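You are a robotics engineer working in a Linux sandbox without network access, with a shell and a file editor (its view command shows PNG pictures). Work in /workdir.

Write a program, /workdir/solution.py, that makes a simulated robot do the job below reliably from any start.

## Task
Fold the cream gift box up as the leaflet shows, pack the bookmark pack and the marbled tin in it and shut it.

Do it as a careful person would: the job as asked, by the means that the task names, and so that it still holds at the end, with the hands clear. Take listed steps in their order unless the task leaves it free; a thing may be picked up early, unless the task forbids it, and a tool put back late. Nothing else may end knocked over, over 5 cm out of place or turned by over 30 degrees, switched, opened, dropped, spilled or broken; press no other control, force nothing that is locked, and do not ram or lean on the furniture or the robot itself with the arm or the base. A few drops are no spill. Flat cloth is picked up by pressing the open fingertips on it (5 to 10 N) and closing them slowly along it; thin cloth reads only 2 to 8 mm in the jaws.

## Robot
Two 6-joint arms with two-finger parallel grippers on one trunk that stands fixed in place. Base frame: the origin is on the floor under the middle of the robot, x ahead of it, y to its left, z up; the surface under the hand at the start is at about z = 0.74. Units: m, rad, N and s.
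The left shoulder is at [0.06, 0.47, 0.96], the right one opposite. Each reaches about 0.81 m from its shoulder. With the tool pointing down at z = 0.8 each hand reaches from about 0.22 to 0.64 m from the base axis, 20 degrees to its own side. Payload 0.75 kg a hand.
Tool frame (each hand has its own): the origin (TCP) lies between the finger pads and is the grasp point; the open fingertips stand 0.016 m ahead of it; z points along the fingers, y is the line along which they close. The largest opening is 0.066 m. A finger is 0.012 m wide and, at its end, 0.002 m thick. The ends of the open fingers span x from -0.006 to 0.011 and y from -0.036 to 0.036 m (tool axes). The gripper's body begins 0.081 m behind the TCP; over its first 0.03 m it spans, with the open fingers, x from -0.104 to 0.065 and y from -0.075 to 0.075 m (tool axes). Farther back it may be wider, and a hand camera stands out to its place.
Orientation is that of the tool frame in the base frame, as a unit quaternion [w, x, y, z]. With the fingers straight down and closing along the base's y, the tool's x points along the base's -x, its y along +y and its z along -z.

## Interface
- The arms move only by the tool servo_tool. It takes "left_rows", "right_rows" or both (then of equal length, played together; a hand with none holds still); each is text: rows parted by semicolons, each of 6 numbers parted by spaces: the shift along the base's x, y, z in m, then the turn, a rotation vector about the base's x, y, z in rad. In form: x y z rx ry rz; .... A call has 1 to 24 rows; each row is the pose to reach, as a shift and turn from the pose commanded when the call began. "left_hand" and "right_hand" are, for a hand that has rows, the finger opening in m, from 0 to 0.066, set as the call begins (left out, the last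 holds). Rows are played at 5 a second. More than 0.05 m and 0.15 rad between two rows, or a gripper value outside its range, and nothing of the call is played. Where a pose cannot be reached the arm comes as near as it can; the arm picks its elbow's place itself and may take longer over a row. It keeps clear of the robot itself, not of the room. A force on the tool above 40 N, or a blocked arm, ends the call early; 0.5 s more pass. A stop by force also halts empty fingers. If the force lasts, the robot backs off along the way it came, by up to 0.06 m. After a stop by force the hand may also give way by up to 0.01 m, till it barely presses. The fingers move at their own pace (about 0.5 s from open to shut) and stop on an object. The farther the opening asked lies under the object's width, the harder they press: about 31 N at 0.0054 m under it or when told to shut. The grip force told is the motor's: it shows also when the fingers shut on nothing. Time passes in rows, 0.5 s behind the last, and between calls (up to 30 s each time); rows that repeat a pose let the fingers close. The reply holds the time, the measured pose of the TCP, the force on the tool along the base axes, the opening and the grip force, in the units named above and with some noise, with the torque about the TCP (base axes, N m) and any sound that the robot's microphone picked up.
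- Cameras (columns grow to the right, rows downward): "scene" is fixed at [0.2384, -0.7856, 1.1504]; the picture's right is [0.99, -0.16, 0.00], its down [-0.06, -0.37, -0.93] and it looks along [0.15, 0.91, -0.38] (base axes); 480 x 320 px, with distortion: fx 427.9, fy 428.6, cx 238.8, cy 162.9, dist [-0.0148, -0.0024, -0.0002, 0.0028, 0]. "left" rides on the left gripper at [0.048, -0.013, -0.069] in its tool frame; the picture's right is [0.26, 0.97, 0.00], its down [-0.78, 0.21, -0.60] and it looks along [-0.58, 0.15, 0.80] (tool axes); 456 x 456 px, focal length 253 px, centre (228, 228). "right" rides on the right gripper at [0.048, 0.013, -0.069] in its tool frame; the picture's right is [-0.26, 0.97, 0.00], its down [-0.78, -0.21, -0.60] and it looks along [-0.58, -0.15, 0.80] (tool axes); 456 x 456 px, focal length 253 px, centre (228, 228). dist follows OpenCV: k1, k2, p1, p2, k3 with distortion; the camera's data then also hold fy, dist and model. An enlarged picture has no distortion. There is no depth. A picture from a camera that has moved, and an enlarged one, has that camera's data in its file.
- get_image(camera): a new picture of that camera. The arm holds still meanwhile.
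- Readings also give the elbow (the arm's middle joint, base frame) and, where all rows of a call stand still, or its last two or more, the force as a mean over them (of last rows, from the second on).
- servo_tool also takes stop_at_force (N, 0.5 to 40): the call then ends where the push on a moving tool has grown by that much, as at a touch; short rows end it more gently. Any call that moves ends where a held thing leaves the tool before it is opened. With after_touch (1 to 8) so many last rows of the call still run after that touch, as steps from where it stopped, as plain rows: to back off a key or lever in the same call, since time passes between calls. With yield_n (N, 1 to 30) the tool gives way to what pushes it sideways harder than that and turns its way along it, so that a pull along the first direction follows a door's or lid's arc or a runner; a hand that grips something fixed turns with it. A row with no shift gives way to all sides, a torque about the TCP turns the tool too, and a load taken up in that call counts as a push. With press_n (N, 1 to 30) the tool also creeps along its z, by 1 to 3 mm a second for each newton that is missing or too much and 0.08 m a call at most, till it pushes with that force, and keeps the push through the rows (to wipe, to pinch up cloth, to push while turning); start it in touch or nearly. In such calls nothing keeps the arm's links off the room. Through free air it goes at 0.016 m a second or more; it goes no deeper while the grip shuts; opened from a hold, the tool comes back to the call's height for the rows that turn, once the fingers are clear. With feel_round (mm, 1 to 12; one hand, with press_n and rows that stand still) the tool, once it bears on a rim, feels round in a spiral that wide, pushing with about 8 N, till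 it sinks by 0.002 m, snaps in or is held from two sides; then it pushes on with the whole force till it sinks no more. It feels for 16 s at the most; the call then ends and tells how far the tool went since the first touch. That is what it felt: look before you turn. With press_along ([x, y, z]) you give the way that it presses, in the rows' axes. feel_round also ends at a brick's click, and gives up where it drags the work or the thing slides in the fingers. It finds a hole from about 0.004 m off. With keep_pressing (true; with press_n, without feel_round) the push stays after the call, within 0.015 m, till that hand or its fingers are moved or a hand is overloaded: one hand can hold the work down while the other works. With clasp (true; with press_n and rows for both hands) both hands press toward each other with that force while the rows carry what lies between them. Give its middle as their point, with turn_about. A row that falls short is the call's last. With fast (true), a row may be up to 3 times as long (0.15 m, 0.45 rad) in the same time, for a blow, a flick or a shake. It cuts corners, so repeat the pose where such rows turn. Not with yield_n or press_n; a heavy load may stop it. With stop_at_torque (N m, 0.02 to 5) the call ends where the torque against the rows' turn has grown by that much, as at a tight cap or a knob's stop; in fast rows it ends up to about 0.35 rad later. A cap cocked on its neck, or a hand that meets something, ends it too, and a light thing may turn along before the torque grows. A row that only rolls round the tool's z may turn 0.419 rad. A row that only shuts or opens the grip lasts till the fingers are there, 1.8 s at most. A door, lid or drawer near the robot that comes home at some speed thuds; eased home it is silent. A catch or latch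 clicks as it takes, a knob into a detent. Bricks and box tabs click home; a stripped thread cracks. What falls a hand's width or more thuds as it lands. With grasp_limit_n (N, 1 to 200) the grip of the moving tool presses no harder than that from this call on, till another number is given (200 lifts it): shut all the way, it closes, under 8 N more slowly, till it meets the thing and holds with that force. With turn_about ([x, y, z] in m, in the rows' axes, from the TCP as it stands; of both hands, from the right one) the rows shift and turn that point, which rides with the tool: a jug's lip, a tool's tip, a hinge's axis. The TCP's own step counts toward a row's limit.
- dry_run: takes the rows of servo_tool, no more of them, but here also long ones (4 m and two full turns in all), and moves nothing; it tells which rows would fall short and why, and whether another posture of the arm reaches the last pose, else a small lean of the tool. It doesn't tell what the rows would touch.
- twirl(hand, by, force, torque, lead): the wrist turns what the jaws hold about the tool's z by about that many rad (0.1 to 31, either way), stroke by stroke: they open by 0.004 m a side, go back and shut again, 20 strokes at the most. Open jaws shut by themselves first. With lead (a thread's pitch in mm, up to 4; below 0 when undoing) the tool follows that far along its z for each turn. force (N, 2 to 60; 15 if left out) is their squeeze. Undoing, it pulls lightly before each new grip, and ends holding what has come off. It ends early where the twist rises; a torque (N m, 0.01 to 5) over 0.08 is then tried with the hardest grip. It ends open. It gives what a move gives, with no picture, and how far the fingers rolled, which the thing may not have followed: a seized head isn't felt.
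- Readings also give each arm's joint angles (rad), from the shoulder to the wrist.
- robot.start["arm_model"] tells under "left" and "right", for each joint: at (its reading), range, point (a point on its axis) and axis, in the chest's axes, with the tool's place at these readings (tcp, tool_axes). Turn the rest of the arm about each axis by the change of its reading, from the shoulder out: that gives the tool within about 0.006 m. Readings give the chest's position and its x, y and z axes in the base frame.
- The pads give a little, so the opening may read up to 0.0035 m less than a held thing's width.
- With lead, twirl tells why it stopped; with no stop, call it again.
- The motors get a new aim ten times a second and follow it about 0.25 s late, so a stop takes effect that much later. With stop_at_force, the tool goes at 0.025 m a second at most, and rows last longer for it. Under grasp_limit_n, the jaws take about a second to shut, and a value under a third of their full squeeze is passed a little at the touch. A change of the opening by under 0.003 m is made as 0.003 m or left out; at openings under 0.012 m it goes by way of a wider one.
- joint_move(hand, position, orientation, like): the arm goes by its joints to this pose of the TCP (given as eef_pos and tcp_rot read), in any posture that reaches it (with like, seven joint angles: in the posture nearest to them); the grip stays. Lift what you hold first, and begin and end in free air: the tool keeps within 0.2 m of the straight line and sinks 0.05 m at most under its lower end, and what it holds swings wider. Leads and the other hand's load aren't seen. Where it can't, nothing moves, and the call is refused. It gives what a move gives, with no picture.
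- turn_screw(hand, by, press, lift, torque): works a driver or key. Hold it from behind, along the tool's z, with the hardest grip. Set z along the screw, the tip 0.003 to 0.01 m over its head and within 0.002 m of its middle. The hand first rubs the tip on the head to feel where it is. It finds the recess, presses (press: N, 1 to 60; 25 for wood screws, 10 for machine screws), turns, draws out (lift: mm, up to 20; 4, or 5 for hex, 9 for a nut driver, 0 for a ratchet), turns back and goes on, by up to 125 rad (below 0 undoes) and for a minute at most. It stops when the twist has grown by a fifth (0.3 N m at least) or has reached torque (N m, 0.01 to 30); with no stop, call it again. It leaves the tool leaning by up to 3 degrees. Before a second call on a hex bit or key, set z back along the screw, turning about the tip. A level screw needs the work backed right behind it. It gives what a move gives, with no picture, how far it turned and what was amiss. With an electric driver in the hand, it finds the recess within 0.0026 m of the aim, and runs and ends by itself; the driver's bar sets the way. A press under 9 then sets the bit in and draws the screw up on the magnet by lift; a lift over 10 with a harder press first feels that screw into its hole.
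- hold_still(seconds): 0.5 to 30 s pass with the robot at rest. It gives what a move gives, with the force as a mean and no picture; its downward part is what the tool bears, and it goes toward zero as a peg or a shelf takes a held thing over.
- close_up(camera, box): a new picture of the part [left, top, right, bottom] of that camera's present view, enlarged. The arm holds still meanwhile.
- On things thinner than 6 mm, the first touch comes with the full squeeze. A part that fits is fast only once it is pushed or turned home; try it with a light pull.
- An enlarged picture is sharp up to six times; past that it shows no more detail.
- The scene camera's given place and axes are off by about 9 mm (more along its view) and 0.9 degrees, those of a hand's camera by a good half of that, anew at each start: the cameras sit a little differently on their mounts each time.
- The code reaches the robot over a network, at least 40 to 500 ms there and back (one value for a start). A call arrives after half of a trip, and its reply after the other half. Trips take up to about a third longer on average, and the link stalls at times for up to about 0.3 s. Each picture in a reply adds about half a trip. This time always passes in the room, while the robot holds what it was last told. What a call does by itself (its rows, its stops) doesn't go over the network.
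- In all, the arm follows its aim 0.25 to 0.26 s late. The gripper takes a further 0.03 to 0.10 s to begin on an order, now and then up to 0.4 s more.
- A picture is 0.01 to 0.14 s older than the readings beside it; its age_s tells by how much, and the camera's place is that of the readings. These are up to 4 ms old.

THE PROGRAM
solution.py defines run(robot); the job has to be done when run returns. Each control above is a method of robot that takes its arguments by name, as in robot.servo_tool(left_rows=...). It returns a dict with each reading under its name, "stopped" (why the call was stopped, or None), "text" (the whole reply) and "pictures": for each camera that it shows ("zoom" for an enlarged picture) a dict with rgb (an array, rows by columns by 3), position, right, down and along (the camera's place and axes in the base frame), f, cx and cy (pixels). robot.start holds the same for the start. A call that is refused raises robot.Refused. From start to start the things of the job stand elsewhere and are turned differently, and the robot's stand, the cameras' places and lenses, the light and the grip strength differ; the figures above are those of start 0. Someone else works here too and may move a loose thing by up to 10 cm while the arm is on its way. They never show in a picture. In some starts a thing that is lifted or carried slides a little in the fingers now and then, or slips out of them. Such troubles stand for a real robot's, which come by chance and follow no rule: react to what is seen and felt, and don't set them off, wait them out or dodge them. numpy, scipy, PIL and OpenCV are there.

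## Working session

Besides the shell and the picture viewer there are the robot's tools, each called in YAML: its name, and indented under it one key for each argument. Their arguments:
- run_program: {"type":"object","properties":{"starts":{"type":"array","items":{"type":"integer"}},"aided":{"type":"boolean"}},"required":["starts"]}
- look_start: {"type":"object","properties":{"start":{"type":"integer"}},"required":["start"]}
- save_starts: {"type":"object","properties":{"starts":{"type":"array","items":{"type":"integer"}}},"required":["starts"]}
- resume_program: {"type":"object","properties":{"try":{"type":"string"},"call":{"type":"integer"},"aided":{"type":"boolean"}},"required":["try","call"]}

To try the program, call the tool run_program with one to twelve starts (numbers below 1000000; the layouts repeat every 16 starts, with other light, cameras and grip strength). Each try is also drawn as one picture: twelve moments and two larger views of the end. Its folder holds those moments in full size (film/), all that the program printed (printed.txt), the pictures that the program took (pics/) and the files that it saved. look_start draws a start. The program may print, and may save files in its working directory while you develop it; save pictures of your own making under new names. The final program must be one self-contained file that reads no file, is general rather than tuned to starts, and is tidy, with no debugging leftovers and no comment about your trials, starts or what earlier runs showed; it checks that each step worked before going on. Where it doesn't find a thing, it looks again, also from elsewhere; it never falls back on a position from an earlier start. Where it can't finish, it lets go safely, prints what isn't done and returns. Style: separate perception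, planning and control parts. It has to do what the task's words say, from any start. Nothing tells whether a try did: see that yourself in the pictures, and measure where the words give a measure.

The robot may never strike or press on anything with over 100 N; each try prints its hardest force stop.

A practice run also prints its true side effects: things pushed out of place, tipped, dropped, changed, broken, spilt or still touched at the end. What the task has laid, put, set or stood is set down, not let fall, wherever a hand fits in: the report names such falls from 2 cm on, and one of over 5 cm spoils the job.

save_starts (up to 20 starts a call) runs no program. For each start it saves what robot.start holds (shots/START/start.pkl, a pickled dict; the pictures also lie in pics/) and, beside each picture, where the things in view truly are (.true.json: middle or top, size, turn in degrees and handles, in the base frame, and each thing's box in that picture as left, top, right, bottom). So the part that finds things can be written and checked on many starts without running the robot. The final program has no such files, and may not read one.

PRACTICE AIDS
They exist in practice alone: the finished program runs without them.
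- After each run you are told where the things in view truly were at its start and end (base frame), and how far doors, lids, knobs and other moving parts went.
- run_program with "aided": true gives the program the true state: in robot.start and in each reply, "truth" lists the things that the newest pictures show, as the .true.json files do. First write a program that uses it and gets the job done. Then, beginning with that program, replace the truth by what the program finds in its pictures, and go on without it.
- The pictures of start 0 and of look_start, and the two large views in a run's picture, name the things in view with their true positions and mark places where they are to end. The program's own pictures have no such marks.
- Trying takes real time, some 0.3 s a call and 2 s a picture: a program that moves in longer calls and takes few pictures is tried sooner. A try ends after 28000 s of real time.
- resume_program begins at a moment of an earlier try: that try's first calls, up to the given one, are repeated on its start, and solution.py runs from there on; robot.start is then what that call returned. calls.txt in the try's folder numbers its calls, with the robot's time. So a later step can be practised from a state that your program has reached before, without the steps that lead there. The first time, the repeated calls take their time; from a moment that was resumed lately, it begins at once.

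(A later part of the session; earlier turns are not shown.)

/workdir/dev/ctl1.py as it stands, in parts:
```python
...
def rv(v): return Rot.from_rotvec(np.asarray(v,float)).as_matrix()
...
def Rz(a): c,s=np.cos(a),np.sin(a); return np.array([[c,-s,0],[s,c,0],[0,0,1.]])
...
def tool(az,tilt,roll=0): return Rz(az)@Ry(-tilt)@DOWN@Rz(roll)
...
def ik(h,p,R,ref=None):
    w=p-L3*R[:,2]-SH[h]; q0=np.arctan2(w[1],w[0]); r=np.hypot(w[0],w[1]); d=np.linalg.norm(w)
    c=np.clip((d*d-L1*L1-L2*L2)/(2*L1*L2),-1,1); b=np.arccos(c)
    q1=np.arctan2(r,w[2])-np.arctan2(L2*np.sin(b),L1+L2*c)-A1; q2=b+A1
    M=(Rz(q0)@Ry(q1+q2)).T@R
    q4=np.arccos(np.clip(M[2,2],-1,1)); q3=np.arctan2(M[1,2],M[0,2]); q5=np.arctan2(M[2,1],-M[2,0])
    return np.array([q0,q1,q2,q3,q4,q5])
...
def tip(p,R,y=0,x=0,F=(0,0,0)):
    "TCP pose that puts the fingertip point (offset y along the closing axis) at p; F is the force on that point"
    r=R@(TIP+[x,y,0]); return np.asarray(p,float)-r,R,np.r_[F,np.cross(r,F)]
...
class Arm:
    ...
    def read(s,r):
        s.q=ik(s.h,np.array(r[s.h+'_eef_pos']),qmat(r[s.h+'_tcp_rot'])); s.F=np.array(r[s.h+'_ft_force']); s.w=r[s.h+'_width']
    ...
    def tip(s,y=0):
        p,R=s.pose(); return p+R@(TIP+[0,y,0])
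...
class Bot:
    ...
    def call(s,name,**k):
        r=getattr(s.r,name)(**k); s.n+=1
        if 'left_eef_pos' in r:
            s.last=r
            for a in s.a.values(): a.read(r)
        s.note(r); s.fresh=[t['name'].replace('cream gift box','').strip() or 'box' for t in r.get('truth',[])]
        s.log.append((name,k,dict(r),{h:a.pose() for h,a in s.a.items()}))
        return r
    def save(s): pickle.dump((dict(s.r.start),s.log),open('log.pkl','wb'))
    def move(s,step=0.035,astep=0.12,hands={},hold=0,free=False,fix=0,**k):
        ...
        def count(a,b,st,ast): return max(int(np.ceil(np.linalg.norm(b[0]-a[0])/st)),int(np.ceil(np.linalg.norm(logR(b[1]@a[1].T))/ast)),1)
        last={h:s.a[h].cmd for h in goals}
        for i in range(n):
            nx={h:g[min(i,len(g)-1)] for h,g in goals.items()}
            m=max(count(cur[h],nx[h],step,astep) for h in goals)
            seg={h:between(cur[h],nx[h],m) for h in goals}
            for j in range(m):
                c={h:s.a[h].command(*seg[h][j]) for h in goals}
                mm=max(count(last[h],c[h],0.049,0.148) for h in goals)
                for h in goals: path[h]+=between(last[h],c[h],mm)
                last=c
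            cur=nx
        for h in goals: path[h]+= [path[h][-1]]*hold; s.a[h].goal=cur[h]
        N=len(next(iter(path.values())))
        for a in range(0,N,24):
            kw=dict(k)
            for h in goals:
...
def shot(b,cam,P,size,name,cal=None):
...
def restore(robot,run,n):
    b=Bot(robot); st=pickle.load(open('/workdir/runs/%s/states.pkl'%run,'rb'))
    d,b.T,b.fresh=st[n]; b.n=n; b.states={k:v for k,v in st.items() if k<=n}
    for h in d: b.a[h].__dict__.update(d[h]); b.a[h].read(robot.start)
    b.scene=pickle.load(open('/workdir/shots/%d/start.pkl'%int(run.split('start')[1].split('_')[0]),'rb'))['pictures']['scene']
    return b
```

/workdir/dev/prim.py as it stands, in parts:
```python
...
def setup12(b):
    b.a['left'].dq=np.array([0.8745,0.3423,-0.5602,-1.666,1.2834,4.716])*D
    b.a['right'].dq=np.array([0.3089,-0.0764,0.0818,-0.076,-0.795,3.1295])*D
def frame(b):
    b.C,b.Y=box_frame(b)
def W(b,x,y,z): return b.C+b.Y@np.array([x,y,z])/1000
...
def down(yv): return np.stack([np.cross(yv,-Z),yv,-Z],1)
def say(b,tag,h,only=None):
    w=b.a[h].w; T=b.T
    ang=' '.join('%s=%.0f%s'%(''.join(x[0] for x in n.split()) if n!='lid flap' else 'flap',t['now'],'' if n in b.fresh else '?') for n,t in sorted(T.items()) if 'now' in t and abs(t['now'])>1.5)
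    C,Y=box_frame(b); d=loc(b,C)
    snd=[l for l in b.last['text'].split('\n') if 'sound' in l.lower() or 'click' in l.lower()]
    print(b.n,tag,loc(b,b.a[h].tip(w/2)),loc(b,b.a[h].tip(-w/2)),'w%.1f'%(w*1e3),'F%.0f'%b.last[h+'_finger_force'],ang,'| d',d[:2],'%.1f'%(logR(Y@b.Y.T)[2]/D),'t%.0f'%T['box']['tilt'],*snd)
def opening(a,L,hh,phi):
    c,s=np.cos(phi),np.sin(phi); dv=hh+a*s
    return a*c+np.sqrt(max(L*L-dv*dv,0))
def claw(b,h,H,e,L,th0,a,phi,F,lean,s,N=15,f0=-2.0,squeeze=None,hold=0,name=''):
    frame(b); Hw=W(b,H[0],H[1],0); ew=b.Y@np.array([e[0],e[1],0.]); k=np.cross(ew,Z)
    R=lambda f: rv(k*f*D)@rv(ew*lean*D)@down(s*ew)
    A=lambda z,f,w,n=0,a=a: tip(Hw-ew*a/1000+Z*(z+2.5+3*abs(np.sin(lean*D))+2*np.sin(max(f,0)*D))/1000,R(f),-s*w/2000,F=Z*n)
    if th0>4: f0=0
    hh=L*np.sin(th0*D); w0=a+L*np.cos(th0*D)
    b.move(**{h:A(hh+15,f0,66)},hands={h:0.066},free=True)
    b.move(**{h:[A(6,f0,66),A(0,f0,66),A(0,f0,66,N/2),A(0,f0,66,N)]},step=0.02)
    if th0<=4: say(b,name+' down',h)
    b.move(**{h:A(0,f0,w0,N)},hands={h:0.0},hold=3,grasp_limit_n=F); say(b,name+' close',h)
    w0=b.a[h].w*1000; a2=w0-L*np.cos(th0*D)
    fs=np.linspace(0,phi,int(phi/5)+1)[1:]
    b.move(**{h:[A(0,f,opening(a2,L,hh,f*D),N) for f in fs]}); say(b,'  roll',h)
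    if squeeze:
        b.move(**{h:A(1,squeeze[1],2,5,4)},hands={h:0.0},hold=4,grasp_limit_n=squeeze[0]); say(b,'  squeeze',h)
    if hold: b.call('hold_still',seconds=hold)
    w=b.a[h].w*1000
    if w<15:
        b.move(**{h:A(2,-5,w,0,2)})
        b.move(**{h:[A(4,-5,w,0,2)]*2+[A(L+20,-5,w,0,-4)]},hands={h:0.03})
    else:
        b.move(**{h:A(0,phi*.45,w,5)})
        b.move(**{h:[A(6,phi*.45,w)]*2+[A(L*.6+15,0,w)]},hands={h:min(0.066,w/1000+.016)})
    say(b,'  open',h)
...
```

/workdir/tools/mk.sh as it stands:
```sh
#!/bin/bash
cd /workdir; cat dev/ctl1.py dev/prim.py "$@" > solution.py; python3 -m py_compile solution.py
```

run_program:
  starts: [12]
  aided: true

```text
start 12: the program ran to its end; ended at 83 s after 46 calls; force stops 0; side effects: none; picture: runs/020_start12/film.png
truly, at the start (base frame, m): cream gift box middle [0.387, 0.029, 0.741], turned 2.0 degrees; bookmark pack middle [0.295, -0.261, 0.749], turned -161.0 degrees; cream gift box inside top [0.387, 0.031, 0.743], turned 2.0 degrees; marbled tin middle [0.39, -0.251, 0.75], turned 44.0 degrees; cream gift box back wall middle [0.384, 0.119, 0.741], turned to -0.0 degrees (shut 90.0, open 0.0); cream gift box left back ear middle [0.269, 0.115, 0.741], turned to 0.0 degrees (shut 90.0, open 0.0); cream gift box left side middle [0.272, 0.026, 0.741], turned to 0.0 degrees (shut 90.0, open 0.0); cream gift box lid middle [0.382, 0.204, 0.741], turned to -0.0 degrees (shut 90.0, open 0.0); cream gift box left lid wing middle [0.277, 0.204, 0.741], turned to 0.0 degrees (shut 90.0, open 0.0); cream gift box front wall middle [0.389, -0.061, 0.741], turned to -0.0 degrees (shut 90.0, open 0.0); cream gift box right back ear middle [0.499, 0.122, 0.741], turned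 to 0.0 degrees (shut 90.0, open 0.0); cream gift box left front ear middle [0.274, -0.067, 0.741], turned to -0.0 degrees (shut 90.0, open 0.0); cream gift box right side middle [0.502, 0.032, 0.741], turned to 0.0 degrees (shut 90.0, open 0.0); cream gift box inner wall middle [0.391, -0.115, 0.741], turned to 0.0 degrees (shut 90.0, open 0.0); cream gift box wall top middle [0.39, -0.088, 0.741], turned to -0.0 degrees (shut 90.0, open 0.0); cream gift box right lid wing middle [0.486, 0.21, 0.741], turned to 0.0 degrees (shut 90.0, open 0.0)
truly, at the end (base frame, m): cream gift box middle [0.408, 0.031, 0.742], turned 4.0 degrees; bookmark pack middle [0.295, -0.261, 0.749], turned -161.0 degrees; cream gift box inside top [0.408, 0.033, 0.743], turned 4.0 degrees; marbled tin middle [0.39, -0.251, 0.75], turned 44.0 degrees; cream gift box left back ear middle [0.306, 0.115, 0.764], turned to -1.2 degrees (shut 90.0, open 0.0); cream gift box left side middle [0.312, 0.025, 0.765], turned to 78.8 degrees (shut 90.0, open 0.0); cream gift box back wall middle [0.402, 0.122, 0.742], turned to 0.2 degrees (shut 90.0, open 0.0); cream gift box left lid wing middle [0.292, 0.203, 0.742], turned to 0.1 degrees (shut 90.0, open 0.0); cream gift box left front ear middle [0.317, -0.067, 0.764], turned to -1.2 degrees (shut 90.0, open 0.0); cream gift box lid middle [0.397, 0.206, 0.742], turned to -0.2 degrees (shut 90.0, open 0.0); cream gift box front wall middle [0.414, -0.059, 0.742], turned to 0.0 degrees (shut 90.0, open 0.0); cream gift box inner wall middle [0.417, -0.112, 0.742], turned to -0.0 degrees (shut 90.0, open 0.0); cream gift box wall top middle [0.415, -0.085, 0.742], turned to -0.1 degrees (shut 90.0, open 0.0); cream gift box right back ear middle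 [0.517, 0.128, 0.742], turned to 0.2 degrees (shut 90.0, open 0.0); cream gift box right side middle [0.523, 0.039, 0.742], turned to 0.3 degrees (shut 90.0, open 0.0); cream gift box lid flap middle [0.392, 0.287, 0.742], turned to 0.0 degrees (shut 90.0, open 0.0)
truly, parts that move: cream gift box back wall turns from 90 (shut) to 0 (open) degrees: -0 at the start, -0 to 0.6 on the way, 0.2 at the end; cream gift box left back ear turns from 90 (shut) to 0 (open) degrees: 0 at the start, -2.4 to 0.1 on the way, -1.2 at the end; cream gift box left side turns from 90 (shut) to 0 (open) degrees: 0 at the start, 0 to 136.2 on the way, 78.8 at the end; cream gift box lid turns from 90 (shut) to 0 (open) degrees: -0 at the start, -0.6 to -0 on the way, -0.2 at the end; cream gift box left lid wing turns from 90 (shut) to 0 (open) degrees: 0 at the start, 0 to 0.1 on the way, 0.1 at the end; cream gift box front wall turns from 90 (shut) to 0 (open) degrees: -0 at the start, -0 to 0.3 on the way, 0 at the end; cream gift box right back ear turns from 90 (shut) to 0 (open) degrees: 0 at the start, 0 to 0.3 on the way, 0.2 at the end; cream gift box left front ear turns from 90 (shut) to 0 (open) degrees: -0 at the start, -2.3 to 0.2 on the way, -1.2 at the end
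.8] [79.4 45.8  2.9] w65.9 F0  | d [ 0. -0.] 0.1 t0
5 right side close [135.9  46.6   1.9] [84.  47.3  3. ] w51.9 F10  | d [-1.7  1.1] 0.3 t0
6   roll [92.5 52.3 10.9] [85.4 52.4  5.3] w9.0 F0  | d [-6.3  3.5] 1.6 t0
8   open [112.9  42.8  66.9] [83.  43.  69.7] w30.0 F0  | d [-0.4 -0.1] 0.7 t0
10 right side down [141.7  43.8   0.5] [75.9 44.1  2.6] w65.9 F0  | d [0. 0.] 0.0 t0
11 right side close [136.9  44.8   2. ] [81.5 45.4  3.1] w55.4 F11  | d [-1.1  0.8] 0.2 t0
12   roll [93.6 52.2 12.4] [86.  52.3  6.3] w9.7 F0  | d [-4.1  4.3] 1.5 t0
14   open [116.2  42.7  67.6] [86.3 42.9 70.1] w30.0 F0  | d [-3.4  2.2] 1.1 t0
16 right side down [141.9  45.5   0.3] [76.  45.7  2.7] w65.9 F0  | d [ 0.4 -0.2] -0.1 t0
17 right side close [138.1  45.9   2.2] [81.5 46.2  3.2] w56.6 F7 rs=2 | d [ 0.2 -0. ] 0.1 t0
18   roll [92.6 52.  11.6] [85.  52.1  5.6] w9.7 F0  | d [-3.4  2.8] 1.1 t0
20   open [114.5  43.4  68.2] [84.6 43.6 70.7] w30.0 F0  | d [-1.5  0.1] 0.6 t0
22 right side down [142.7  43.7   0.5] [76.8 43.8  2.6] w65.9 F0  | d [0. 0.] 0.0 t0
23 right side close [136.7  44.6   1.9] [82.1 45.1  3. ] w54.6 F8 rs=2 | d [-1.4  0.7] 0.2 t0
24   roll [89.2 54.6  7.9] [89.2 54.6  7.9] w0.0 F0  | d [-5.2  4.9] 1.6 t0
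26   open [109.7  43.7  68.9] [79.8 43.8 71.6] w30.0 F0  | d [-5.   3.3] 1.2 t0
STOP None ["left hand out of reach, approached as far as the arm can: row 3 (row 3: the arm would meet the robot's body; short by 0.007 m and 0.017 rad)"]
28 left side down [-80.4  44.4   1.9] [-145.8   44.5   -0.3] w65.5 F0  | d [ 0.4 -0.2] 0.1 t0
29 left side close [-81.3  44.8   1.9] [-138.9   44.9    0. ] w57.7 F12  | d [-1. -0.] -0.0 t0
30   roll [-90.3  46.3   2.9] [-121.4   47.3   29.6] w41.0 F0 ls=19 | d [1.1 0.2] -0.3 t0
32   open [-71.6  51.5  35.2] [-128.9   51.9   35.9] w57.3 F0 ls=18 | d [13.5  1.9] -1.4 t0
35 left side close [-76.3  51.8   1.9] [-134.4   51.4    2.3] w58.1 F12 ls=18 | d [ 1. -1.] 0.2 t0
36   roll [-86.1  52.6   3.1] [-117.2   52.9   30.2] w41.3 F13 ls=59 | d [ 5.5 -1.3] -0.1 t0
38   open [-69.   51.   35.7] [-126.3   51.1   36.4] w57.3 F0 ls=30 | d [16.2 -1.3] -0.5 t0
41 left side close [-71.7  50.7   1.8] [-130.6   50.7    2.4] w58.9 F11 ls=32 | d [-0.3 -0.1] 0.0 t0
42   roll [-77.7  54.    3.1] [-100.    54.2   22.1] w29.3 F0 ls=104 | d [-1.2  0.3] -0.1 t0
43   squeeze [-88.9  56.    3.7] [-90.5  56.    5.4] w2.3 F19 ls=135 | d [-2.4  0.9] -0.3 t0
46   open [-83.   50.7  63.4] [-113.    50.8   61.3] w30.0 F0 ls=79 | d [ 1.9 -5.2] 0.3 t0
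calls 46
```

```bash
cd /workdir; python3 - <<'EOF'
s=open('dev/prim.py').read()
s=s.replace("hold=0,name=''):","hold=0,name='',da=8.4,fast=False):")
s=s.replace("fs=np.linspace(0,phi,int(phi/5)+1)[1:]","fs=np.linspace(f0,phi,int(np.ceil((phi-f0)/da))+1)[1:]")
s=s.replace("b.move(**{h:[A(0,f,opening(a2,L,hh,f*D),N) for f in fs]});","b.move(**{h:[A(0,f,opening(a2,L,hh,f*D),N) for f in fs]},astep=.44 if fast else .149,**({'fast':True} if fast else {}));")
open('dev/prim.py','w').write(s)
s=open('dev/ctl1.py').read()
s=s.replace("count(last[h],c[h],0.049,0.148)","count(last[h],c[h],*((.148,.44) if k.get('fast') else (0.049,0.148)))")
open('dev/ctl1.py','w').write(s)
EOF
cat > dev/e7.py <<'EOF'
def run(robot):
    b=Bot(robot); setup12(b)
    b.call('get_image',camera='scene')
    try:
        frame(b)
        b.move(right=tip(W(b,0,-260,150),tool(90*D,20*D)),free=True)
        claw(b,'left',(91.5,45),(1,0),47.2,0,14,30,12,-12,1,N=22,f0=-2.7,name='far side',da=7.5)
        claw(b,'left',(87,190),(1,0),39,0,22,30,12,0,1,N=22,f0=-2.7,name='far wing',da=16,fast=True)
        claw(b,'left',(-87,190),(-1,0),39,0,22,30,12,0,-1,N=15,f0=-2.4,name='near wing',da=7.5)
        claw(b,'left',(0,236.5),(0,1),39.2,0,22,30,12,0,1,N=18,f0=-2.4,name='flap',da=7.5)
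        b.move(left=tip(W(b,0,260,150),tool(-90*D,20*D)),free=True)
        claw(b,'right',(0,-120.4),(0,-1),43.9,0,17,30,12,0,-1,N=18,f0=-2.4,name='inner',da=7.5)
        b.move(right=tip(W(b,0,-260,150),tool(90*D,20*D)),free=True)
        claw(b,'left',(-91.5,45),(-1,0),47.2,0,14,30,12,0,-1,N=15,f0=-2.4,name='near side',da=16,fast=True)
    finally: b.save()
EOF
tools/mk.sh dev/e7.py
```

```text
(no output)
```

run_program:
  starts: [12]
  aided: true

```text
start 12: the program ran to its end; ended at 70 s after 40 calls; force stops 0; side effects: none; picture: runs/021_start12/film.png
truly, at the start (base frame, m): cream gift box middle [0.387, 0.029, 0.741], turned 2.0 degrees; bookmark pack middle [0.295, -0.261, 0.749], turned -161.0 degrees; cream gift box inside top [0.387, 0.031, 0.743], turned 2.0 degrees; marbled tin middle [0.39, -0.251, 0.75], turned 44.0 degrees; cream gift box back wall middle [0.384, 0.119, 0.741], turned to -0.0 degrees (shut 90.0, open 0.0); cream gift box left back ear middle [0.269, 0.115, 0.741], turned to 0.0 degrees (shut 90.0, open 0.0); cream gift box left side middle [0.272, 0.026, 0.741], turned to 0.0 degrees (shut 90.0, open 0.0); cream gift box lid middle [0.382, 0.204, 0.741], turned to -0.0 degrees (shut 90.0, open 0.0); cream gift box left lid wing middle [0.277, 0.204, 0.741], turned to 0.0 degrees (shut 90.0, open 0.0); cream gift box front wall middle [0.389, -0.061, 0.741], turned to -0.0 degrees (shut 90.0, open 0.0); cream gift box right back ear middle [0.499, 0.122, 0.741], turned to 0.0 degrees (shut 90.0, open 0.0); cream gift box left front ear middle [0.274, -0.067, 0.741], turned to -0.0 degrees (shut 90.0, open 0.0); cream gift box right side middle [0.502, 0.032, 0.741], turned to 0.0 degrees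 (shut 90.0, open 0.0); cream gift box inner wall middle [0.391, -0.115, 0.741], turned to 0.0 degrees (shut 90.0, open 0.0); cream gift box wall top middle [0.39, -0.088, 0.741], turned to -0.0 degrees (shut 90.0, open 0.0); cream gift box right lid wing middle [0.486, 0.21, 0.741], turned to 0.0 degrees (shut 90.0, open 0.0)
truly, at the end (base frame, m): cream gift box middle [0.395, 0.028, 0.741], turned 2.0 degrees; bookmark pack middle [0.295, -0.261, 0.749], turned -161.0 degrees; cream gift box inside top [0.395, 0.03, 0.743], turned 2.0 degrees; marbled tin middle [0.39, -0.251, 0.75], turned 44.0 degrees; cream gift box left side middle [0.28, 0.024, 0.747], turned to 13.9 degrees (shut 90.0, open 0.0); cream gift box left back ear middle [0.278, 0.114, 0.747], turned to 0.3 degrees (shut 90.0, open 0.0); cream gift box back wall middle [0.392, 0.119, 0.742], turned to 0.0 degrees (shut 90.0, open 0.0); cream gift box left front ear middle [0.284, -0.068, 0.747], turned to 0.2 degrees (shut 90.0, open 0.0); cream gift box left lid wing middle [0.285, 0.203, 0.747], turned to 17.4 degrees (shut 90.0, open 0.0); cream gift box front wall middle [0.398, -0.062, 0.742], turned to 0.3 degrees (shut 90.0, open 0.0); cream gift box lid middle [0.389, 0.204, 0.742], turned to -0.1 degrees (shut 90.0, open 0.0); cream gift box wall top middle [0.399, -0.089, 0.742], turned to 8.3 degrees (shut 90.0, open 0.0); cream gift box inner wall middle [0.4, -0.115, 0.746], turned to 0.2 degrees (shut 90.0, open 0.0); cream gift box right side middle [0.509, 0.032, 0.747], turned to 13.6 degrees (shut 90.0, open 0.0); cream gift box right back ear middle [0.506, 0.122, 0.747], turned to 0.1 degrees (shut 90.0, open 0.0); cream gift box lid flap middle [0.386, 0.283, 0.748], turned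 to 18.3 degrees (shut 90.0, open 0.0)
truly, parts that move: cream gift box back wall turns from 90 (shut) to 0 (open) degrees: -0 at the start, -0.1 to 0.2 on the way, 0 at the end; cream gift box left back ear turns from 90 (shut) to 0 (open) degrees: 0 at the start, 0 to 0.3 on the way, 0.3 at the end; cream gift box left side turns from 90 (shut) to 0 (open) degrees: 0 at the start, 0 to 13.9 on the way, 13.9 at the end; cream gift box lid turns from 90 (shut) to 0 (open) degrees: -0 at the start, -0.1 to 0.1 on the way, -0.1 at the end; cream gift box left lid wing turns from 90 (shut) to 0 (open) degrees: 0 at the start, 0 to 50.7 on the way, 17.4 at the end; cream gift box front wall turns from 90 (shut) to 0 (open) degrees: -0 at the start, -0.1 to 0.3 on the way, 0.3 at the end; cream gift box right back ear turns from 90 (shut) to 0 (open) degrees: 0 at the start, 0 to 0.1 on the way, 0.1 at the end; cream gift box left front ear turns from 90 (shut) to 0 (open) degrees: -0 at the start, -0 to 0.2 on the way, 0.2 at the end
.5] 0.1 t0
5 far side close [138.3  45.8   0.7] [80.6 46.3  2.5] w57.7 F10  | d [0.4 0.8] 0.0 t0
6   roll [115.6  49.1  23. ] [80.8 49.7  3.7] w39.8 F0 rs=14 | d [-3.7  2.4] 1.0 t0
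8   open [125.3  44.1  46. ] [69.9 44.2 46.1] w55.4 F0 rs=14 | d [-6.2 -0.9] 1.2 t0
10 far wing down [128.7 191.3  -1.1] [ 63.7 191.8   1.7] w65.1 F0 rs=14 | d [ 0. -0.] 0.0 t0
11 far wing close [126.  191.2  -0.3] [ 64.8 191.6   2. ] w61.2 F10 rs=14 | d [1. 0.] -0.0 t0
12   roll [105.8 192.7  26.9] [ 62.8 191.3   3.2] w49.1 F0 rlw=10 rs=14 | d [ 2.1 -0. ] 0.9 t0
14   open [122.8 188.3  39.5] [ 57.3 188.6  39.5] w65.5 F0 rlw=10 rs=14 | d [ 5.9 -2.5] 0.9 t0
16 near wing down [-66.7 191.5   2.2] [-131.8  191.3   -0.5] w65.1 F0 rlw=10 rs=14? | d [ 0.1 -0. ] 0.0 t0
17 near wing close [-67.  191.5   2.2] [-125.8  191.2   -0. ] w58.9 F10 rlw=10 rs=14? | d [0.1 0. ] 0.1 t0
18   roll [-67.3 191.9   2.9] [-112.6  191.8   29.5] w52.6 F7 llw=51 rlw=10 rs=14? | d [ 0.1 -0. ] 0.0 t0
20   open [-59.4 188.8  40.4] [-125.3  189.3   40.3] w65.9 F0 llw=17 rlw=10 rs=14? | d [ 6.5 -4.2] -1.5 t0
22 flap down [  1.6 277.2  -0.4] [  1.3 211.8   2.5] w65.5 F0 llw=17 rlw=10 rs=14? | d [-0. -0.] 0.0 t0
23 flap close [  1.4 276.9  -0.4] [  1.1 214.9   2. ] w62.0 F10 llw=17 rlw=10 rs=14? | d [0.1 1.9] -0.0 t0
24   roll [ -0.5 258.9  27.3] [ -0.  216.    2.7] w49.5 F0 llw=17 flap=18 rlw=10 rs=14 | d [-0.3  2.9] 0.1 t0
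26   open [ -0.5 272.2  41.5] [ -1.  206.3  41.1] w65.9 F0 llw=17 flap=18 rlw=10 rs=14? | d [-2.5 -2. ] -0.2 t0
29 inner down [   0.9 -101.5    3.2] [   1.4 -167.3    0.5] w65.9 F0 llw=17 flap=18 rlw=10 rs=14 | d [0.3 0. ] 0.1 t0
30 inner close [   0.7 -101.6    3.1] [   1.2 -164.3    0.8] w62.8 F10 llw=17 flap=18 rlw=10 rs=14 | d [ 0.2 -0.2] 0.0 t0
31   roll [   1.  -106.6    4.2] [   1.1 -154.1   32. ] w55.0 F7 iw=14 llw=17 flap=18 rlw=10 rs=14 wt=26 | d [ 0.2 -0.2] 0.0 t0
33   open [  1.4 -98.5  42.1] [   1.1 -163.9   42.3] w65.5 F0 llw=17 flap=18 rlw=10 rs=14 wt=8 | d [0.7 8.2] 0.1 t0
36 near side down [-78.   43.    2.1] [-143.4   42.9   -0.6] w65.5 F0 llw=17 flap=18 rlw=10? rs=14 wt=8 | d [ 0. -0.] 0.0 t0
37 near side close [-78.4  43.    2. ] [-138.4   43.    -0.5] w60.1 F10 llw=17 flap=18 rlw=10? rs=14 wt=8 | d [-0.2 -0. ] -0.0 t0
38   roll [-81.2  45.1   2.5] [-123.4   45.9   27. ] w48.8 F0 llw=17 ls=14 flap=18 rlw=10? rs=14 wt=8 | d [-1.8  1.1] -0.2 t0
40   open [-72.6  44.2  45. ] [-137.3   44.5   45.5] w64.7 F0 llw=17 ls=14 flap=18 rlw=10? rs=14 wt=8 | d [3.5 0.7] -0.2 t0
calls 40
```

```bash
cd /workdir; cat >> dev/prim.py <<'EOF'
def lean_tool(b,h,yv,leanv):
    "fingers down, closing along box direction yv, body leaning by the rotation towards box direction leanv (deg)"
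    v=b.Y@np.array([leanv[0],leanv[1],0.]); return rv(np.cross(Z,v)*D)@down(b.Y@np.array([yv[0],yv[1],0.]))
def hold_on(b,h,P,R,N=12):
    b.move(**{h:tip(W(b,P[0],P[1],70),R)},hands={h:0.0},free=True)
    b.move(**{h:[tip(W(b,P[0],P[1],10),R),tip(W(b,P[0],P[1],4),R),tip(W(b,P[0],P[1],4),R,F=Z*N)]})
def lift(b,h,dz=0.08,**k):
    p,R=b.a[h].goal[:2]; b.move(**{h:[(p+Z*.006,R),(p+Z*dz,R)]},**k)
def ear(b,h,sx,sy,R,wend=0,hold=0,name=''):
    frame(b); al=b.T['right side' if sx>0 else 'left side']['now']*D; xt=91.5+45*np.cos(al); zt=21
    P=lambda x,u,z=zt,F=(0,0): tip(W(b,sx*x,sy*(63.2+u),z),R,F=b.Y@np.array([sx*F[0],sy*F[1],0.]))
    b.move(**{h:P(xt+17,32,70)},hands={h:0.0},free=True)
    b.move(**{h:P(xt+17,32)},free=True)
    b.move(**{h:[P(xt+10,32,F=(1,0)),P(100,30,F=(1.5,1.5)),P(90,16,F=(0,3)),P(87,-5,F=(-1,3.5)),P(90,-24,F=(-2,3))]},hands={h:0.056},step=.012); say(b,name+' swept',h)
    b.move(**{h:P(90,-24,F=(0,1))},hands={h:wend/1000},hold=3,grasp_limit_n=25); say(b,'  pinch',h)
    if hold: b.call('hold_still',seconds=hold)
    b.move(**{h:[P(90,-24),P(90,-20),P(87,-5),P(90,18),P(90,22,75)]},hands={h:0.056},step=.02); say(b,'  open',h)
EOF
cat > dev/e10.py <<'EOF'
def run(robot):
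    b=restore(robot,'021_start12',40); b.call('get_image',camera='scene')
    try:
        for nm,sx,lean,N in (('left side',-1,0,15),('right side',1,-12,22)):
            for st in range(3):
                th=b.T[nm]['now']; a=min(61-47.2*np.cos(th*D),24)
                last=th>25
                claw(b,'left',(sx*91.5,45),(sx,0),47.2,th,a,42,12,lean,sx,N=N,squeeze=(22,46) if last else None,hold=4 if last else 0,name=nm)
                if last: break
        frame(b)
        hold_on(b,'right',(0,-95),lean_tool(b,'right',(-1,0),(0,-25)))
        ear(b,'left',-1,1,lean_tool(b,'left',(1,0),(0,0)),hold=2,name='lbe')
        ear(b,'left',1,1,lean_tool(b,'left',(1,0),(0,10)),hold=2,name='rbe')
        shot(b,'scene',W(b,0,0,20),0.15,'end')
    finally: b.save()
EOF
tools/mk.sh dev/e10.py
```

```text
(no output)
```

resume_program:
  try: "021_start12"
  call: 40
  aided: true

```text
start 12: the program ran to its end; ended at 147 s after 44 calls; force stops 0; side effects: keepsake front is still touched; picture: runs/022_start12/film.png
truly, at the start (base frame, m): cream gift box middle [0.387, 0.029, 0.741], turned 2.0 degrees; bookmark pack middle [0.295, -0.261, 0.749], turned -161.0 degrees; cream gift box inside top [0.387, 0.031, 0.743], turned 2.0 degrees; marbled tin middle [0.39, -0.251, 0.75], turned 44.0 degrees; cream gift box back wall middle [0.384, 0.119, 0.741], turned to -0.0 degrees (shut 90.0, open 0.0); cream gift box left back ear middle [0.269, 0.115, 0.741], turned to 0.0 degrees (shut 90.0, open 0.0); cream gift box left side middle [0.272, 0.026, 0.741], turned to 0.0 degrees (shut 90.0, open 0.0); cream gift box lid middle [0.382, 0.204, 0.741], turned to -0.0 degrees (shut 90.0, open 0.0); cream gift box left lid wing middle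 [0.277, 0.204, 0.741], turned to 0.0 degrees (shut 90.0, open 0.0); cream gift box front wall middle [0.389, -0.061, 0.741], turned to -0.0 degrees (shut 90.0, open 0.0); cream gift box right back ear middle [0.499, 0.122, 0.741], turned to 0.0 degrees (shut 90.0, open 0.0); cream gift box left front ear middle [0.274, -0.067, 0.741], turned to -0.0 degrees (shut 90.0, open 0.0); cream gift box right side middle [0.502, 0.032, 0.741], turned to 0.0 degrees (shut 90.0, open 0.0); cream gift box inner wall middle [0.391, -0.115, 0.741], turned to 0.0 degrees (shut 90.0, open 0.0); cream gift box wall top middle [0.39, -0.088, 0.741], turned to -0.0 degrees (shut 90.0, open 0.0); cream gift box right lid wing middle [0.486, 0.21, 0.741], turned to 0.0 degrees (shut 90.0, open 0.0)
truly, at the end (base frame, m): cream gift box middle [0.41, 0.022, 0.742], turned 1.0 degrees; bookmark pack middle [0.295, -0.261, 0.749], turned -161.0 degrees; cream gift box inside top [0.41, 0.024, 0.743], turned 1.0 degrees; marbled tin middle [0.39, -0.251, 0.75], turned 44.0 degrees; cream gift box front wall middle [0.411, -0.068, 0.741], turned to 0.1 degrees (shut 90.0, open 0.0); cream gift box wall top middle [0.412, -0.095, 0.742], turned to 8.3 degrees (shut 90.0, open 0.0); cream gift box inner wall middle [0.412, -0.121, 0.746], turned to 0.2 degrees (shut 90.0, open 0.0); cream gift box right back ear middle [0.503, 0.113, 0.765], turned to 2.8 degrees (shut 90.0, open 0.0); cream gift box left front ear middle [0.314, -0.072, 0.764], turned to -1.2 degrees (shut 90.0, open 0.0); cream gift box right front ear middle [0.508, -0.069, 0.764], turned to -1.3 degrees (shut 90.0, open 0.0); cream gift box right side middle [0.506, 0.024, 0.765], turned to 78.8 degrees (shut 90.0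, open 0.0); cream gift box right lid wing middle [0.511, 0.202, 0.745], turned to 9.7 degrees (shut 90.0, open 0.0); cream gift box back wall middle [0.408, 0.113, 0.742], turned to -0.6 degrees (shut 90.0, open 0.0); cream gift box left side middle [0.313, 0.021, 0.765], turned to 78.2 degrees (shut 90.0, open 0.0); cream gift box lid middle [0.407, 0.198, 0.742], turned to 0.3 degrees (shut 90.0, open 0.0); cream gift box left back ear middle [0.312, 0.11, 0.765], turned to 1.0 degrees (shut 90.0, open 0.0)
truly, parts that move: cream gift box back wall turns from 90 (shut) to 0 (open) degrees: -0 at the start, -0.7 to 0.8 on the way, -0.6 at the end; cream gift box left back ear turns from 90 (shut) to 0 (open) degrees: 0 at the start, -1.7 to 1 on the way, 1 at the end; cream gift box left side turns from 90 (shut) to 0 (open) degrees: 0 at the start, 0 to 135.7 on the way, 78.2 at the end; cream gift box lid turns from 90 (shut) to 0 (open) degrees: -0 at the start, -0.2 to 0.3 on the way, 0.3 at the end; cream gift box left lid wing turns from 90 (shut) to 0 (open) degrees: 0 at the start, 0 to 50.7 on the way, 17.5 at the end; cream gift box front wall turns from 90 (shut) to 0 (open) degrees: -0 at the start, -0.2 to 0.3 on the way, 0.1 at the end; cream gift box right back ear turns from 90 (shut) to 0 (open) degrees: 0 at the start, -1.6 to 2.8 on the way, 2.8 at the end; cream gift box left front ear turns from 90 (shut) to 0 (open) degrees: -0 at the start, -1.7 to 0.2 on the way, -1.2 at the end
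    1.7] [-137.1   46.9    2.3] w59.7 F10 llw=17 ls=15 flap=18 rlw=10? rs=14 wt=8 | d [-0.1  0. ] 0.1 t0
45   roll [-78.1  47.9   3.3] [-115.6   48.1   37. ] w50.3 F5 llw=17 ls=69 flap=18 rlw=10? rs=14 wt=8 | d [-0.1  0. ] 0.1 t0
47   open [-70.4  44.   44.6] [-136.3   44.1   44.9] w65.9 F0 llw=17 ls=30 flap=18 rlw=10? rs=14 wt=8 | d [13.5 -2.3] 0.3 t0
50 left side close [-71.   47.1   1.8] [-130.7   47.5    2.2] w59.7 F10 llw=17 ls=31 flap=18 rlw=10? rs=14 wt=8 | d [-0.5  0. ] -0.0 t0
51   roll [-72.5  48.    3.3] [-98.4  48.1  26.5] w34.7 F1 llw=17 ls=102 flap=18 rlw=10? rs=14 wt=8 | d [-0.8  0.4] -0.0 t0
52   squeeze [-87.8  47.8   4.2] [-89.2  47.8   5.7] w2.0 F32 lfe=-2 llw=17 ls=136 flap=18 rlw=10? rs=14 wt=8 | d [-1.8  0.4] -0.1 t0
55   open [-82.1  43.4  70.9] [-112.    43.4   68.3] w30.0 F0 llw=17 ls=78 flap=18 rlw=10? rs=14 wt=8 | d [ 0.7 -3. ] 0.3 t0
58 right side close [136.8  46.    3.1] [76.3 46.5  2.7] w60.5 F10 llw=17? ls=78 flap=18 rlw=10 rs=14 wt=8 | d [0.  0.1] -0.0 t0
59   roll [114.1  47.4  38.2] [75.5 46.5  4.7] w51.1 F4 llw=17? ls=78 flap=18 rlw=10 rs=68 wt=8 | d [ 0.  -0.1] 1.0 t0
61   open [135.4  45.1  47.9] [69.5 45.1 47.6] w65.9 F0 llw=17? ls=78 flap=18? rlw=10 rs=28 wt=8 | d [-11.8   1.3] 0.9 t0
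64 right side close [130.9  43.5   3.7] [71.6 44.4  3. ] w59.3 F7 llw=17? ls=78 flap=18 rlw=10 rs=30 wt=8 | d [-0.  0.] 0.0 t0
65   roll [98.8 49.4 29.2] [70.5 49.   4.8] w37.4 F1 llw=17? ls=78 flap=18? rlw=10 rs=96 wt=8 | d [-1.3  2. ] 1.1 t0
66   squeeze [87.7 45.3  7.7] [86.3 45.3  6.2] w2.0 F32 llw=17? ls=78 flap=18? rfe=-2 rlw=10 rs=135 wt=8 | d [1.7 0. ] 0.1 t0
69   open [111.2  44.3  70.2] [81.3 44.4 72.6] w30.0 F0 llw=17? ls=78 flap=18? rlw=10 rs=78 wt=8 | d [1.8 0.7] -0.8 t0
74 lbe swept [-73.9  30.1  22.5] [-130.1   31.2   22.7] w56.2 F0 llw=18 ls=108 flap=18? rlw=10? rs=78 wt=8 | d [14.1 -7.2] -3.3 t0
75   pinch [-88.   33.8  22. ] [-101.3   34.    22. ] w13.3 F0 llw=18 ls=92 flap=18? rlw=10? rs=78 wt=8 | d [14.2 -7.1] -3.4 t0
77   open [-61.1  82.9  76.7] [-117.3   83.6   76.7] w56.2 F0 llw=18 ls=78 flap=18? rlw=10? rs=78 wt=8 | d [15.4 -6.5] -4.1 t0
80 rbe swept [128.3  47.1  28.3] [72.7 42.8 27.3] w55.8 F0 llw=18? ls=78 flap=18? rlw=10 rs=130 wt=8 | d [-1.6  0.6] 0.5 t0
81   pinch [100.8  40.2  26.2] [88.3 39.2 26. ] w12.5 F0 llw=18? ls=78 flap=18? rlw=10 rs=108 wt=8 | d [-1.6  0.6] 0.5 t0
83   open [119.1  86.6  75.2] [63.  82.8 75.1] w56.2 F0 llw=18? ls=78 flap=18? rbe=3 rlw=10 rs=79 wt=8 | d [-6.3  2.6] 2.3 t0
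calls 84
```

```bash
cd /workdir; python3 - <<'EOF'
s=open('dev/prim.py').read()
i=s.index('def ear(')
s=s[:i]+'''def ear(b,h,sx,sy,s,leanv=(0,0),peak=165,hold=0,name='',r=42,zt=28,M=0.06):
    frame(b); al=b.T['right side' if sx>0 else 'left side']['now']*D
    lv=np.array([leanv[0],leanv[1],0.])
    def P(th,z=zt,out=0,m=0):
        th*=D; d=np.array([-sx*np.sin(th),sy*np.cos(th),0]); n=np.array([-sx*np.cos(th),-sy*np.sin(th),0])
        R=lean_tool(b,h,s*n,d*(d@lv))
        p=np.array([sx*(91.5+out),sy*63.2,z])+d*r
        return tip(W(b,*p),R,F=-b.Y@n*m/(r/1000))
    o=zt/np.tan(al)
    b.move(**{h:P(0,70,o+2)},hands={h:0.03},free=True)
    b.move(**{h:P(0,zt,o+2)},free=True)
    b.move(**{h:P(0,zt,o)},hands={h:0.004},hold=2,grasp_limit_n=25); say(b,name+' fork',h)
    ths=np.linspace(0,peak,22)[1:]
    b.move(**{h:[P(t,zt,o*max(0,1-t/200),M) for t in ths]},astep=.149); say(b,'  turned',h)
    if hold: b.call('hold_still',seconds=hold)
    b.move(**{h:[P(t,zt,o*.7) for t in np.linspace(peak,92,10)[1:]]},astep=.149)
    b.move(**{h:[P(92,zt,o*.7)]*2+[P(92,75,o)]},hands={h:0.025}); say(b,'  open',h)
'''
s=s.replace("if 'now' in t and abs(t['now'])>1.5)","if 'now' in t and abs(t['now']-b.said.get(n,0))>1.5)\n    b.said.update({n:t['now'] for n,t in T.items() if 'now' in t and abs(t['now']-b.said.get(n,0))>1.5})")
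s=s.replace("    w=b.a[h].w; T=b.T\n","    w=b.a[h].w; T=b.T; b.said=getattr(b,'said',{})\n")
s+='''
def chk(h,g):
    q=ik(h,g[0],g[1]); return np.round(q,2)
'''
open('dev/prim.py','w').write(s)
EOF
python3 - <<'EOF'
exec(open('/workdir/dev/ctl1.py').read()); exec(open('/workdir/dev/prim.py').read())
class B: pass
b=B(); b.C=np.array([.40,.028,.74]); b.Y=Rz(0)
for h,sy in (('left',1),('right',-1)):
 for sx in (-1,1):
  for s in (1,-1):
    o=[]
    for th in (0,90,165):
        th*=D; d=np.array([-sx*np.sin(th),sy*np.cos(th),0]); n=np.array([-sx*np.cos(th),-sy*np.sin(th),0])
        R=lean_tool(b,h,s*n,(0,0)); g=tip(W(b,*(np.array([sx*96,sy*63.2,28])+d*42)),R); o.append(chk(h,g)[[1,5]])
    print(h,sx,s,o,'x.d',R[:,0]@d)
EOF
```

```text
left -1 1 [array([0.52, 0.62]), array([0.66, 2.21]), array([ 0.7 , -2.86])] x.d 1.0
left -1 -1 [array([ 0.51, -2.51]), array([ 0.67, -0.92]), array([0.72, 0.28])] x.d -1.0
left 1 1 [array([ 0.9 , -2.22]), array([0.88, 2.37]), array([1.18, 1.05])] x.d -1.0
left 1 -1 [array([0.92, 0.91]), array([ 0.9 , -0.76]), array([ 1.16, -2.08])] x.d 1.0
right -1 1 [array([0.63, 2.58]), array([0.8 , 0.98]), array([ 0.87, -0.23])] x.d -1.0
right -1 -1 [array([ 0.64, -0.55]), array([ 0.79, -2.15]), array([0.86, 2.91])] x.d 1.0
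right 1 1 [array([ 1.1 , -0.83]), array([1.1 , 0.83]), array([1.34, 2.15])] x.d 1.0
right 1 -1 [array([1.08, 2.3 ]), array([ 1.08, -2.3 ]), array([ 1.34, -0.99])] x.d -1.0
```

```bash
cd /workdir; sed -n '68,72p' runs/022_start12/calls.txt | cut -c1-100; cat > dev/e10.py <<'EOF'
def run(robot):
    b=restore(robot,'022_start12',69); b.call('get_image',camera='scene')
    try:
        frame(b)
        hold_on(b,'right',(30,-105),lean_tool(b,'right',(-1,0),(0,-35)))
        ear(b,'left',-1,1,-1,hold=5,name='lbe')
        ear(b,'left',1,1,-1,(0,15),hold=5,name='rbe')
        lift(b,'right'); frame(b)
        b.move(right=tip(W(b,0,-200,130),lean_tool(b,'right',(-1,0),(0,-10))),left=tip(W(b,0,180,100),lean_tool(b,'left',(1,0),(0,20))),free=True)
        hold_on(b,'left',(0,140),lean_tool(b,'left',(1,0),(0,25)))
        ear(b,'right',-1,-1,1,hold=1,name='lfe')
        ear(b,'right',1,-1,1,(-8,-20),hold=1,name='rfe')
    finally: b.save()
EOF
tools/mk.sh dev/e10.py
```

```text
68 118.5 s servo_tool
69 119.8 s servo_tool
70 122.5 s servo_tool
71 124.0 s servo_tool
72 126.2 s servo_tool
```

resume_program:
  try: "022_start12"
  call: 69
  aided: true

```text
start 12: the program ran to its end; ended at 215 s after 38 calls; force stops 1, the hardest at 40 N; side effects: keepsake back is still touched; picture: runs/023_start12/film.png
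truly, at the start (base frame, m): cream gift box middle [0.387, 0.029, 0.741], turned 2.0 degrees; bookmark pack middle [0.295, -0.261, 0.749], turned -161.0 degrees; cream gift box inside top [0.387, 0.031, 0.743], turned 2.0 degrees; marbled tin middle [0.39, -0.251, 0.75], turned 44.0 degrees; cream gift box back wall middle [0.384, 0.119, 0.741], turned to -0.0 degrees (shut 90.0, open 0.0); cream gift box left back ear middle [0.269, 0.115, 0.741], turned to 0.0 degrees (shut 90.0, open 0.0); cream gift box left side middle [0.272, 0.026, 0.741], turned to 0.0 degrees (shut 90.0, open 0.0); cream gift box lid middle [0.382, 0.204, 0.741], turned to -0.0 degrees (shut 90.0, open 0.0); cream gift box left lid wing middle [0.277, 0.204, 0.741], turned to 0.0 degrees (shut 90.0, open 0.0); cream gift box front wall middle [0.389, -0.061, 0.741], turned to -0.0 degrees (shut 90.0, open 0.0); cream gift box right back ear middle [0.499, 0.122, 0.741], turned to 0.0 degrees (shut 90.0, open 0.0); cream gift box left front ear middle [0.274, -0.067, 0.741], turned to -0.0 degrees (shut 90.0, open 0.0); cream gift box right side middle [0.502, 0.032, 0.741], turned to 0.0 degrees (shut 90.0, open 0.0); cream gift box inner wall middle [0.391, -0.115, 0.741], turned to 0.0 degrees (shut 90.0, open 0.0); cream gift box wall top middle [0.39, -0.088, 0.741], turned to -0.0 degrees (shut 90.0, open 0.0); cream gift box right lid wing middle [0.486, 0.21, 0.741], turned to 0.0 degrees (shut 90.0, open 0.0)
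truly, at the end (base frame, m): cream gift box middle [0.439, 0.043, 0.742], turned -10.0 degrees; bookmark pack middle [0.273, -0.292, 0.749], turned -128.0 degrees; cream gift box inside top [0.44, 0.045, 0.743], turned -10.0 degrees; marbled tin middle [0.39, -0.251, 0.75], turned 44.0 degrees; cream gift box left back ear middle [0.381, 0.116, 0.77], turned to 94.1 degrees (shut 90.0, open 0.0); cream gift box right front ear middle [0.497, -0.048, 0.77], turned to 57.2 degrees (shut 90.0, open 0.0); cream gift box back wall middle [0.456, 0.132, 0.741], turned to -0.0 degrees (shut 90.0, open 0.0); cream gift box left lid wing middle [0.37, 0.237, 0.747], turned to 17.5 degrees (shut 90.0, open 0.0); cream gift box front wall middle [0.423, -0.045, 0.742], turned to 0.4 degrees (shut 90.0, open 0.0); cream gift box right side middle [0.535, 0.026, 0.764], turned to 76.2 degrees (shut 90.0, open 0.0); cream gift box left side middle [0.344, 0.061, 0.765], turned to 77.9 degrees (shut 90.0, open 0.0); cream gift box lid middle [0.471, 0.216, 0.741], turned to 0.0 degrees (shut 90.0, open 0.0); cream gift box wall top middle [0.418, -0.072, 0.742], turned to 8.4 degrees (shut 90.0, open 0.0); cream gift box inner wall middle [0.413, -0.098, 0.747], turned to 0.3 degrees (shut 90.0, open 0.0); cream gift box right back ear middle [0.521, 0.093, 0.771], turned to 88.3 degrees (shut 90.0, open 0.0); cream gift box left front ear middle [0.327, -0.03, 0.764], turned to -1.1 degrees (shut 90.0, open 0.0)
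truly, parts that move: cream gift box back wall turns from 90 (shut) to 0 (open) degrees: -0 at the start, -0.4 to 0.8 on the way, -0 at the end; cream gift box left back ear turns from 90 (shut) to 0 (open) degrees: 0 at the start, -1.9 to 161.7 on the way, 94.1 at the end; cream gift box left side turns from 90 (shut) to 0 (open) degrees: 0 at the start, 0 to 135.7 on the way, 77.9 at the end; cream gift box lid turns from 90 (shut) to 0 (open) degrees: -0 at the start, -0.2 to 0.1 on the way, 0 at the end; cream gift box left lid wing turns from 90 (shut) to 0 (open) degrees: 0 at the start, 0 to 17.5 on the way, 17.5 at the end; cream gift box front wall turns from 90 (shut) to 0 (open) degrees: -0 at the start, -1.3 to 0.5 on the way, 0.4 at the end; cream gift box right back ear turns from 90 (shut) to 0 (open) degrees: 0 at the start, -1.7 to 152.9 on the way, 88.3 at the end; cream gift box left front ear turns from 90 (shut) to 0 (open) degrees: -0 at the start, -1.7 to 0.2 on the way, -1.1 at the end
76 lbe fork [-103.3  105.1   26.6] [-95.1 105.1  26.5] w8.2 F0 lbe=-2 llw=18 ls=77 flap=18 rlw=10? rs=78 wt=8 | d [1.6 0.2] -0.1 t0
77   turned [-79.7  22.5  26.7] [-83.4  21.5  26.7] w3.9 F29 lbe=162 ls=81 | d [1.  0.2] 0.1 t0
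STOP stopped in row 7 (left hand): the held thing left the tool; the commanded pose is now the measured one []
80   open [-55.3  74.3  74. ] [-55.9  49.7  74.2] w24.6 F0 lbe=95 ls=78 | d [1.1 0.7] 0.2 t0
83 rbe fork [ 98.9 105.9  24.5] [ 94.6 105.9  24.5] w4.3 F2 rbe=-2 rs=82 | d [0.3 0.1] -0.0 t0
84   turned [78.2 24.  25.5] [83.1 22.5 25.5] w5.1 F6 rbe=153 rs=79 | d [  6.7 -10.6] 6.5 t0
STOP stopped in row 6 (left hand): the held thing left the tool; the commanded pose is now the measured one []
87   open [54.2 74.6 72.1] [55.  49.6 72. ] w25.0 F0 rbe=90 | d [ 10.9 -11.8] 6.6 t0
95 lfe fork [-87.  -93.2  46.7] [-90.5 -93.2  46.8] w3.5 F0  | d [ 0.1 -0.2] 0.1 t0
96   turned [-86.4 -11.8  35.9] [-83.  -12.7  35.9] w3.5 F0  | d [ 0.1 -0.2] 0.1 t0
99   open [-50.7 -42.1  86.9] [-49.9 -66.7  87.1] w24.6 F0  | d [ 0.2 -0.2] 0.0 t0
102 rfe fork [  96.3 -102.3   38.1] [ 107.2 -102.3   38.3] w10.9 F1  | d [ 0.2 -0. ] 0.0 t0
STOP stopped in row 18 (left hand): the force on the tool passed its limit at 40 N (the readings are from after the stop); the commanded pose is now the measured one []
103   turned [ 20.  -67.3  32.5] [ 19.1 -71.1  32.5] w3.9 F3 rfe=96 rs=85 | d [-17.7  -8. ] -7.4 t0
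107   open [ 57.4 -50.8  66.5] [ 56.4 -76.2  66.7] w25.4 F0 rfe=57 rs=76 | d [29.  24.2] -20.2 t0
calls 107
```

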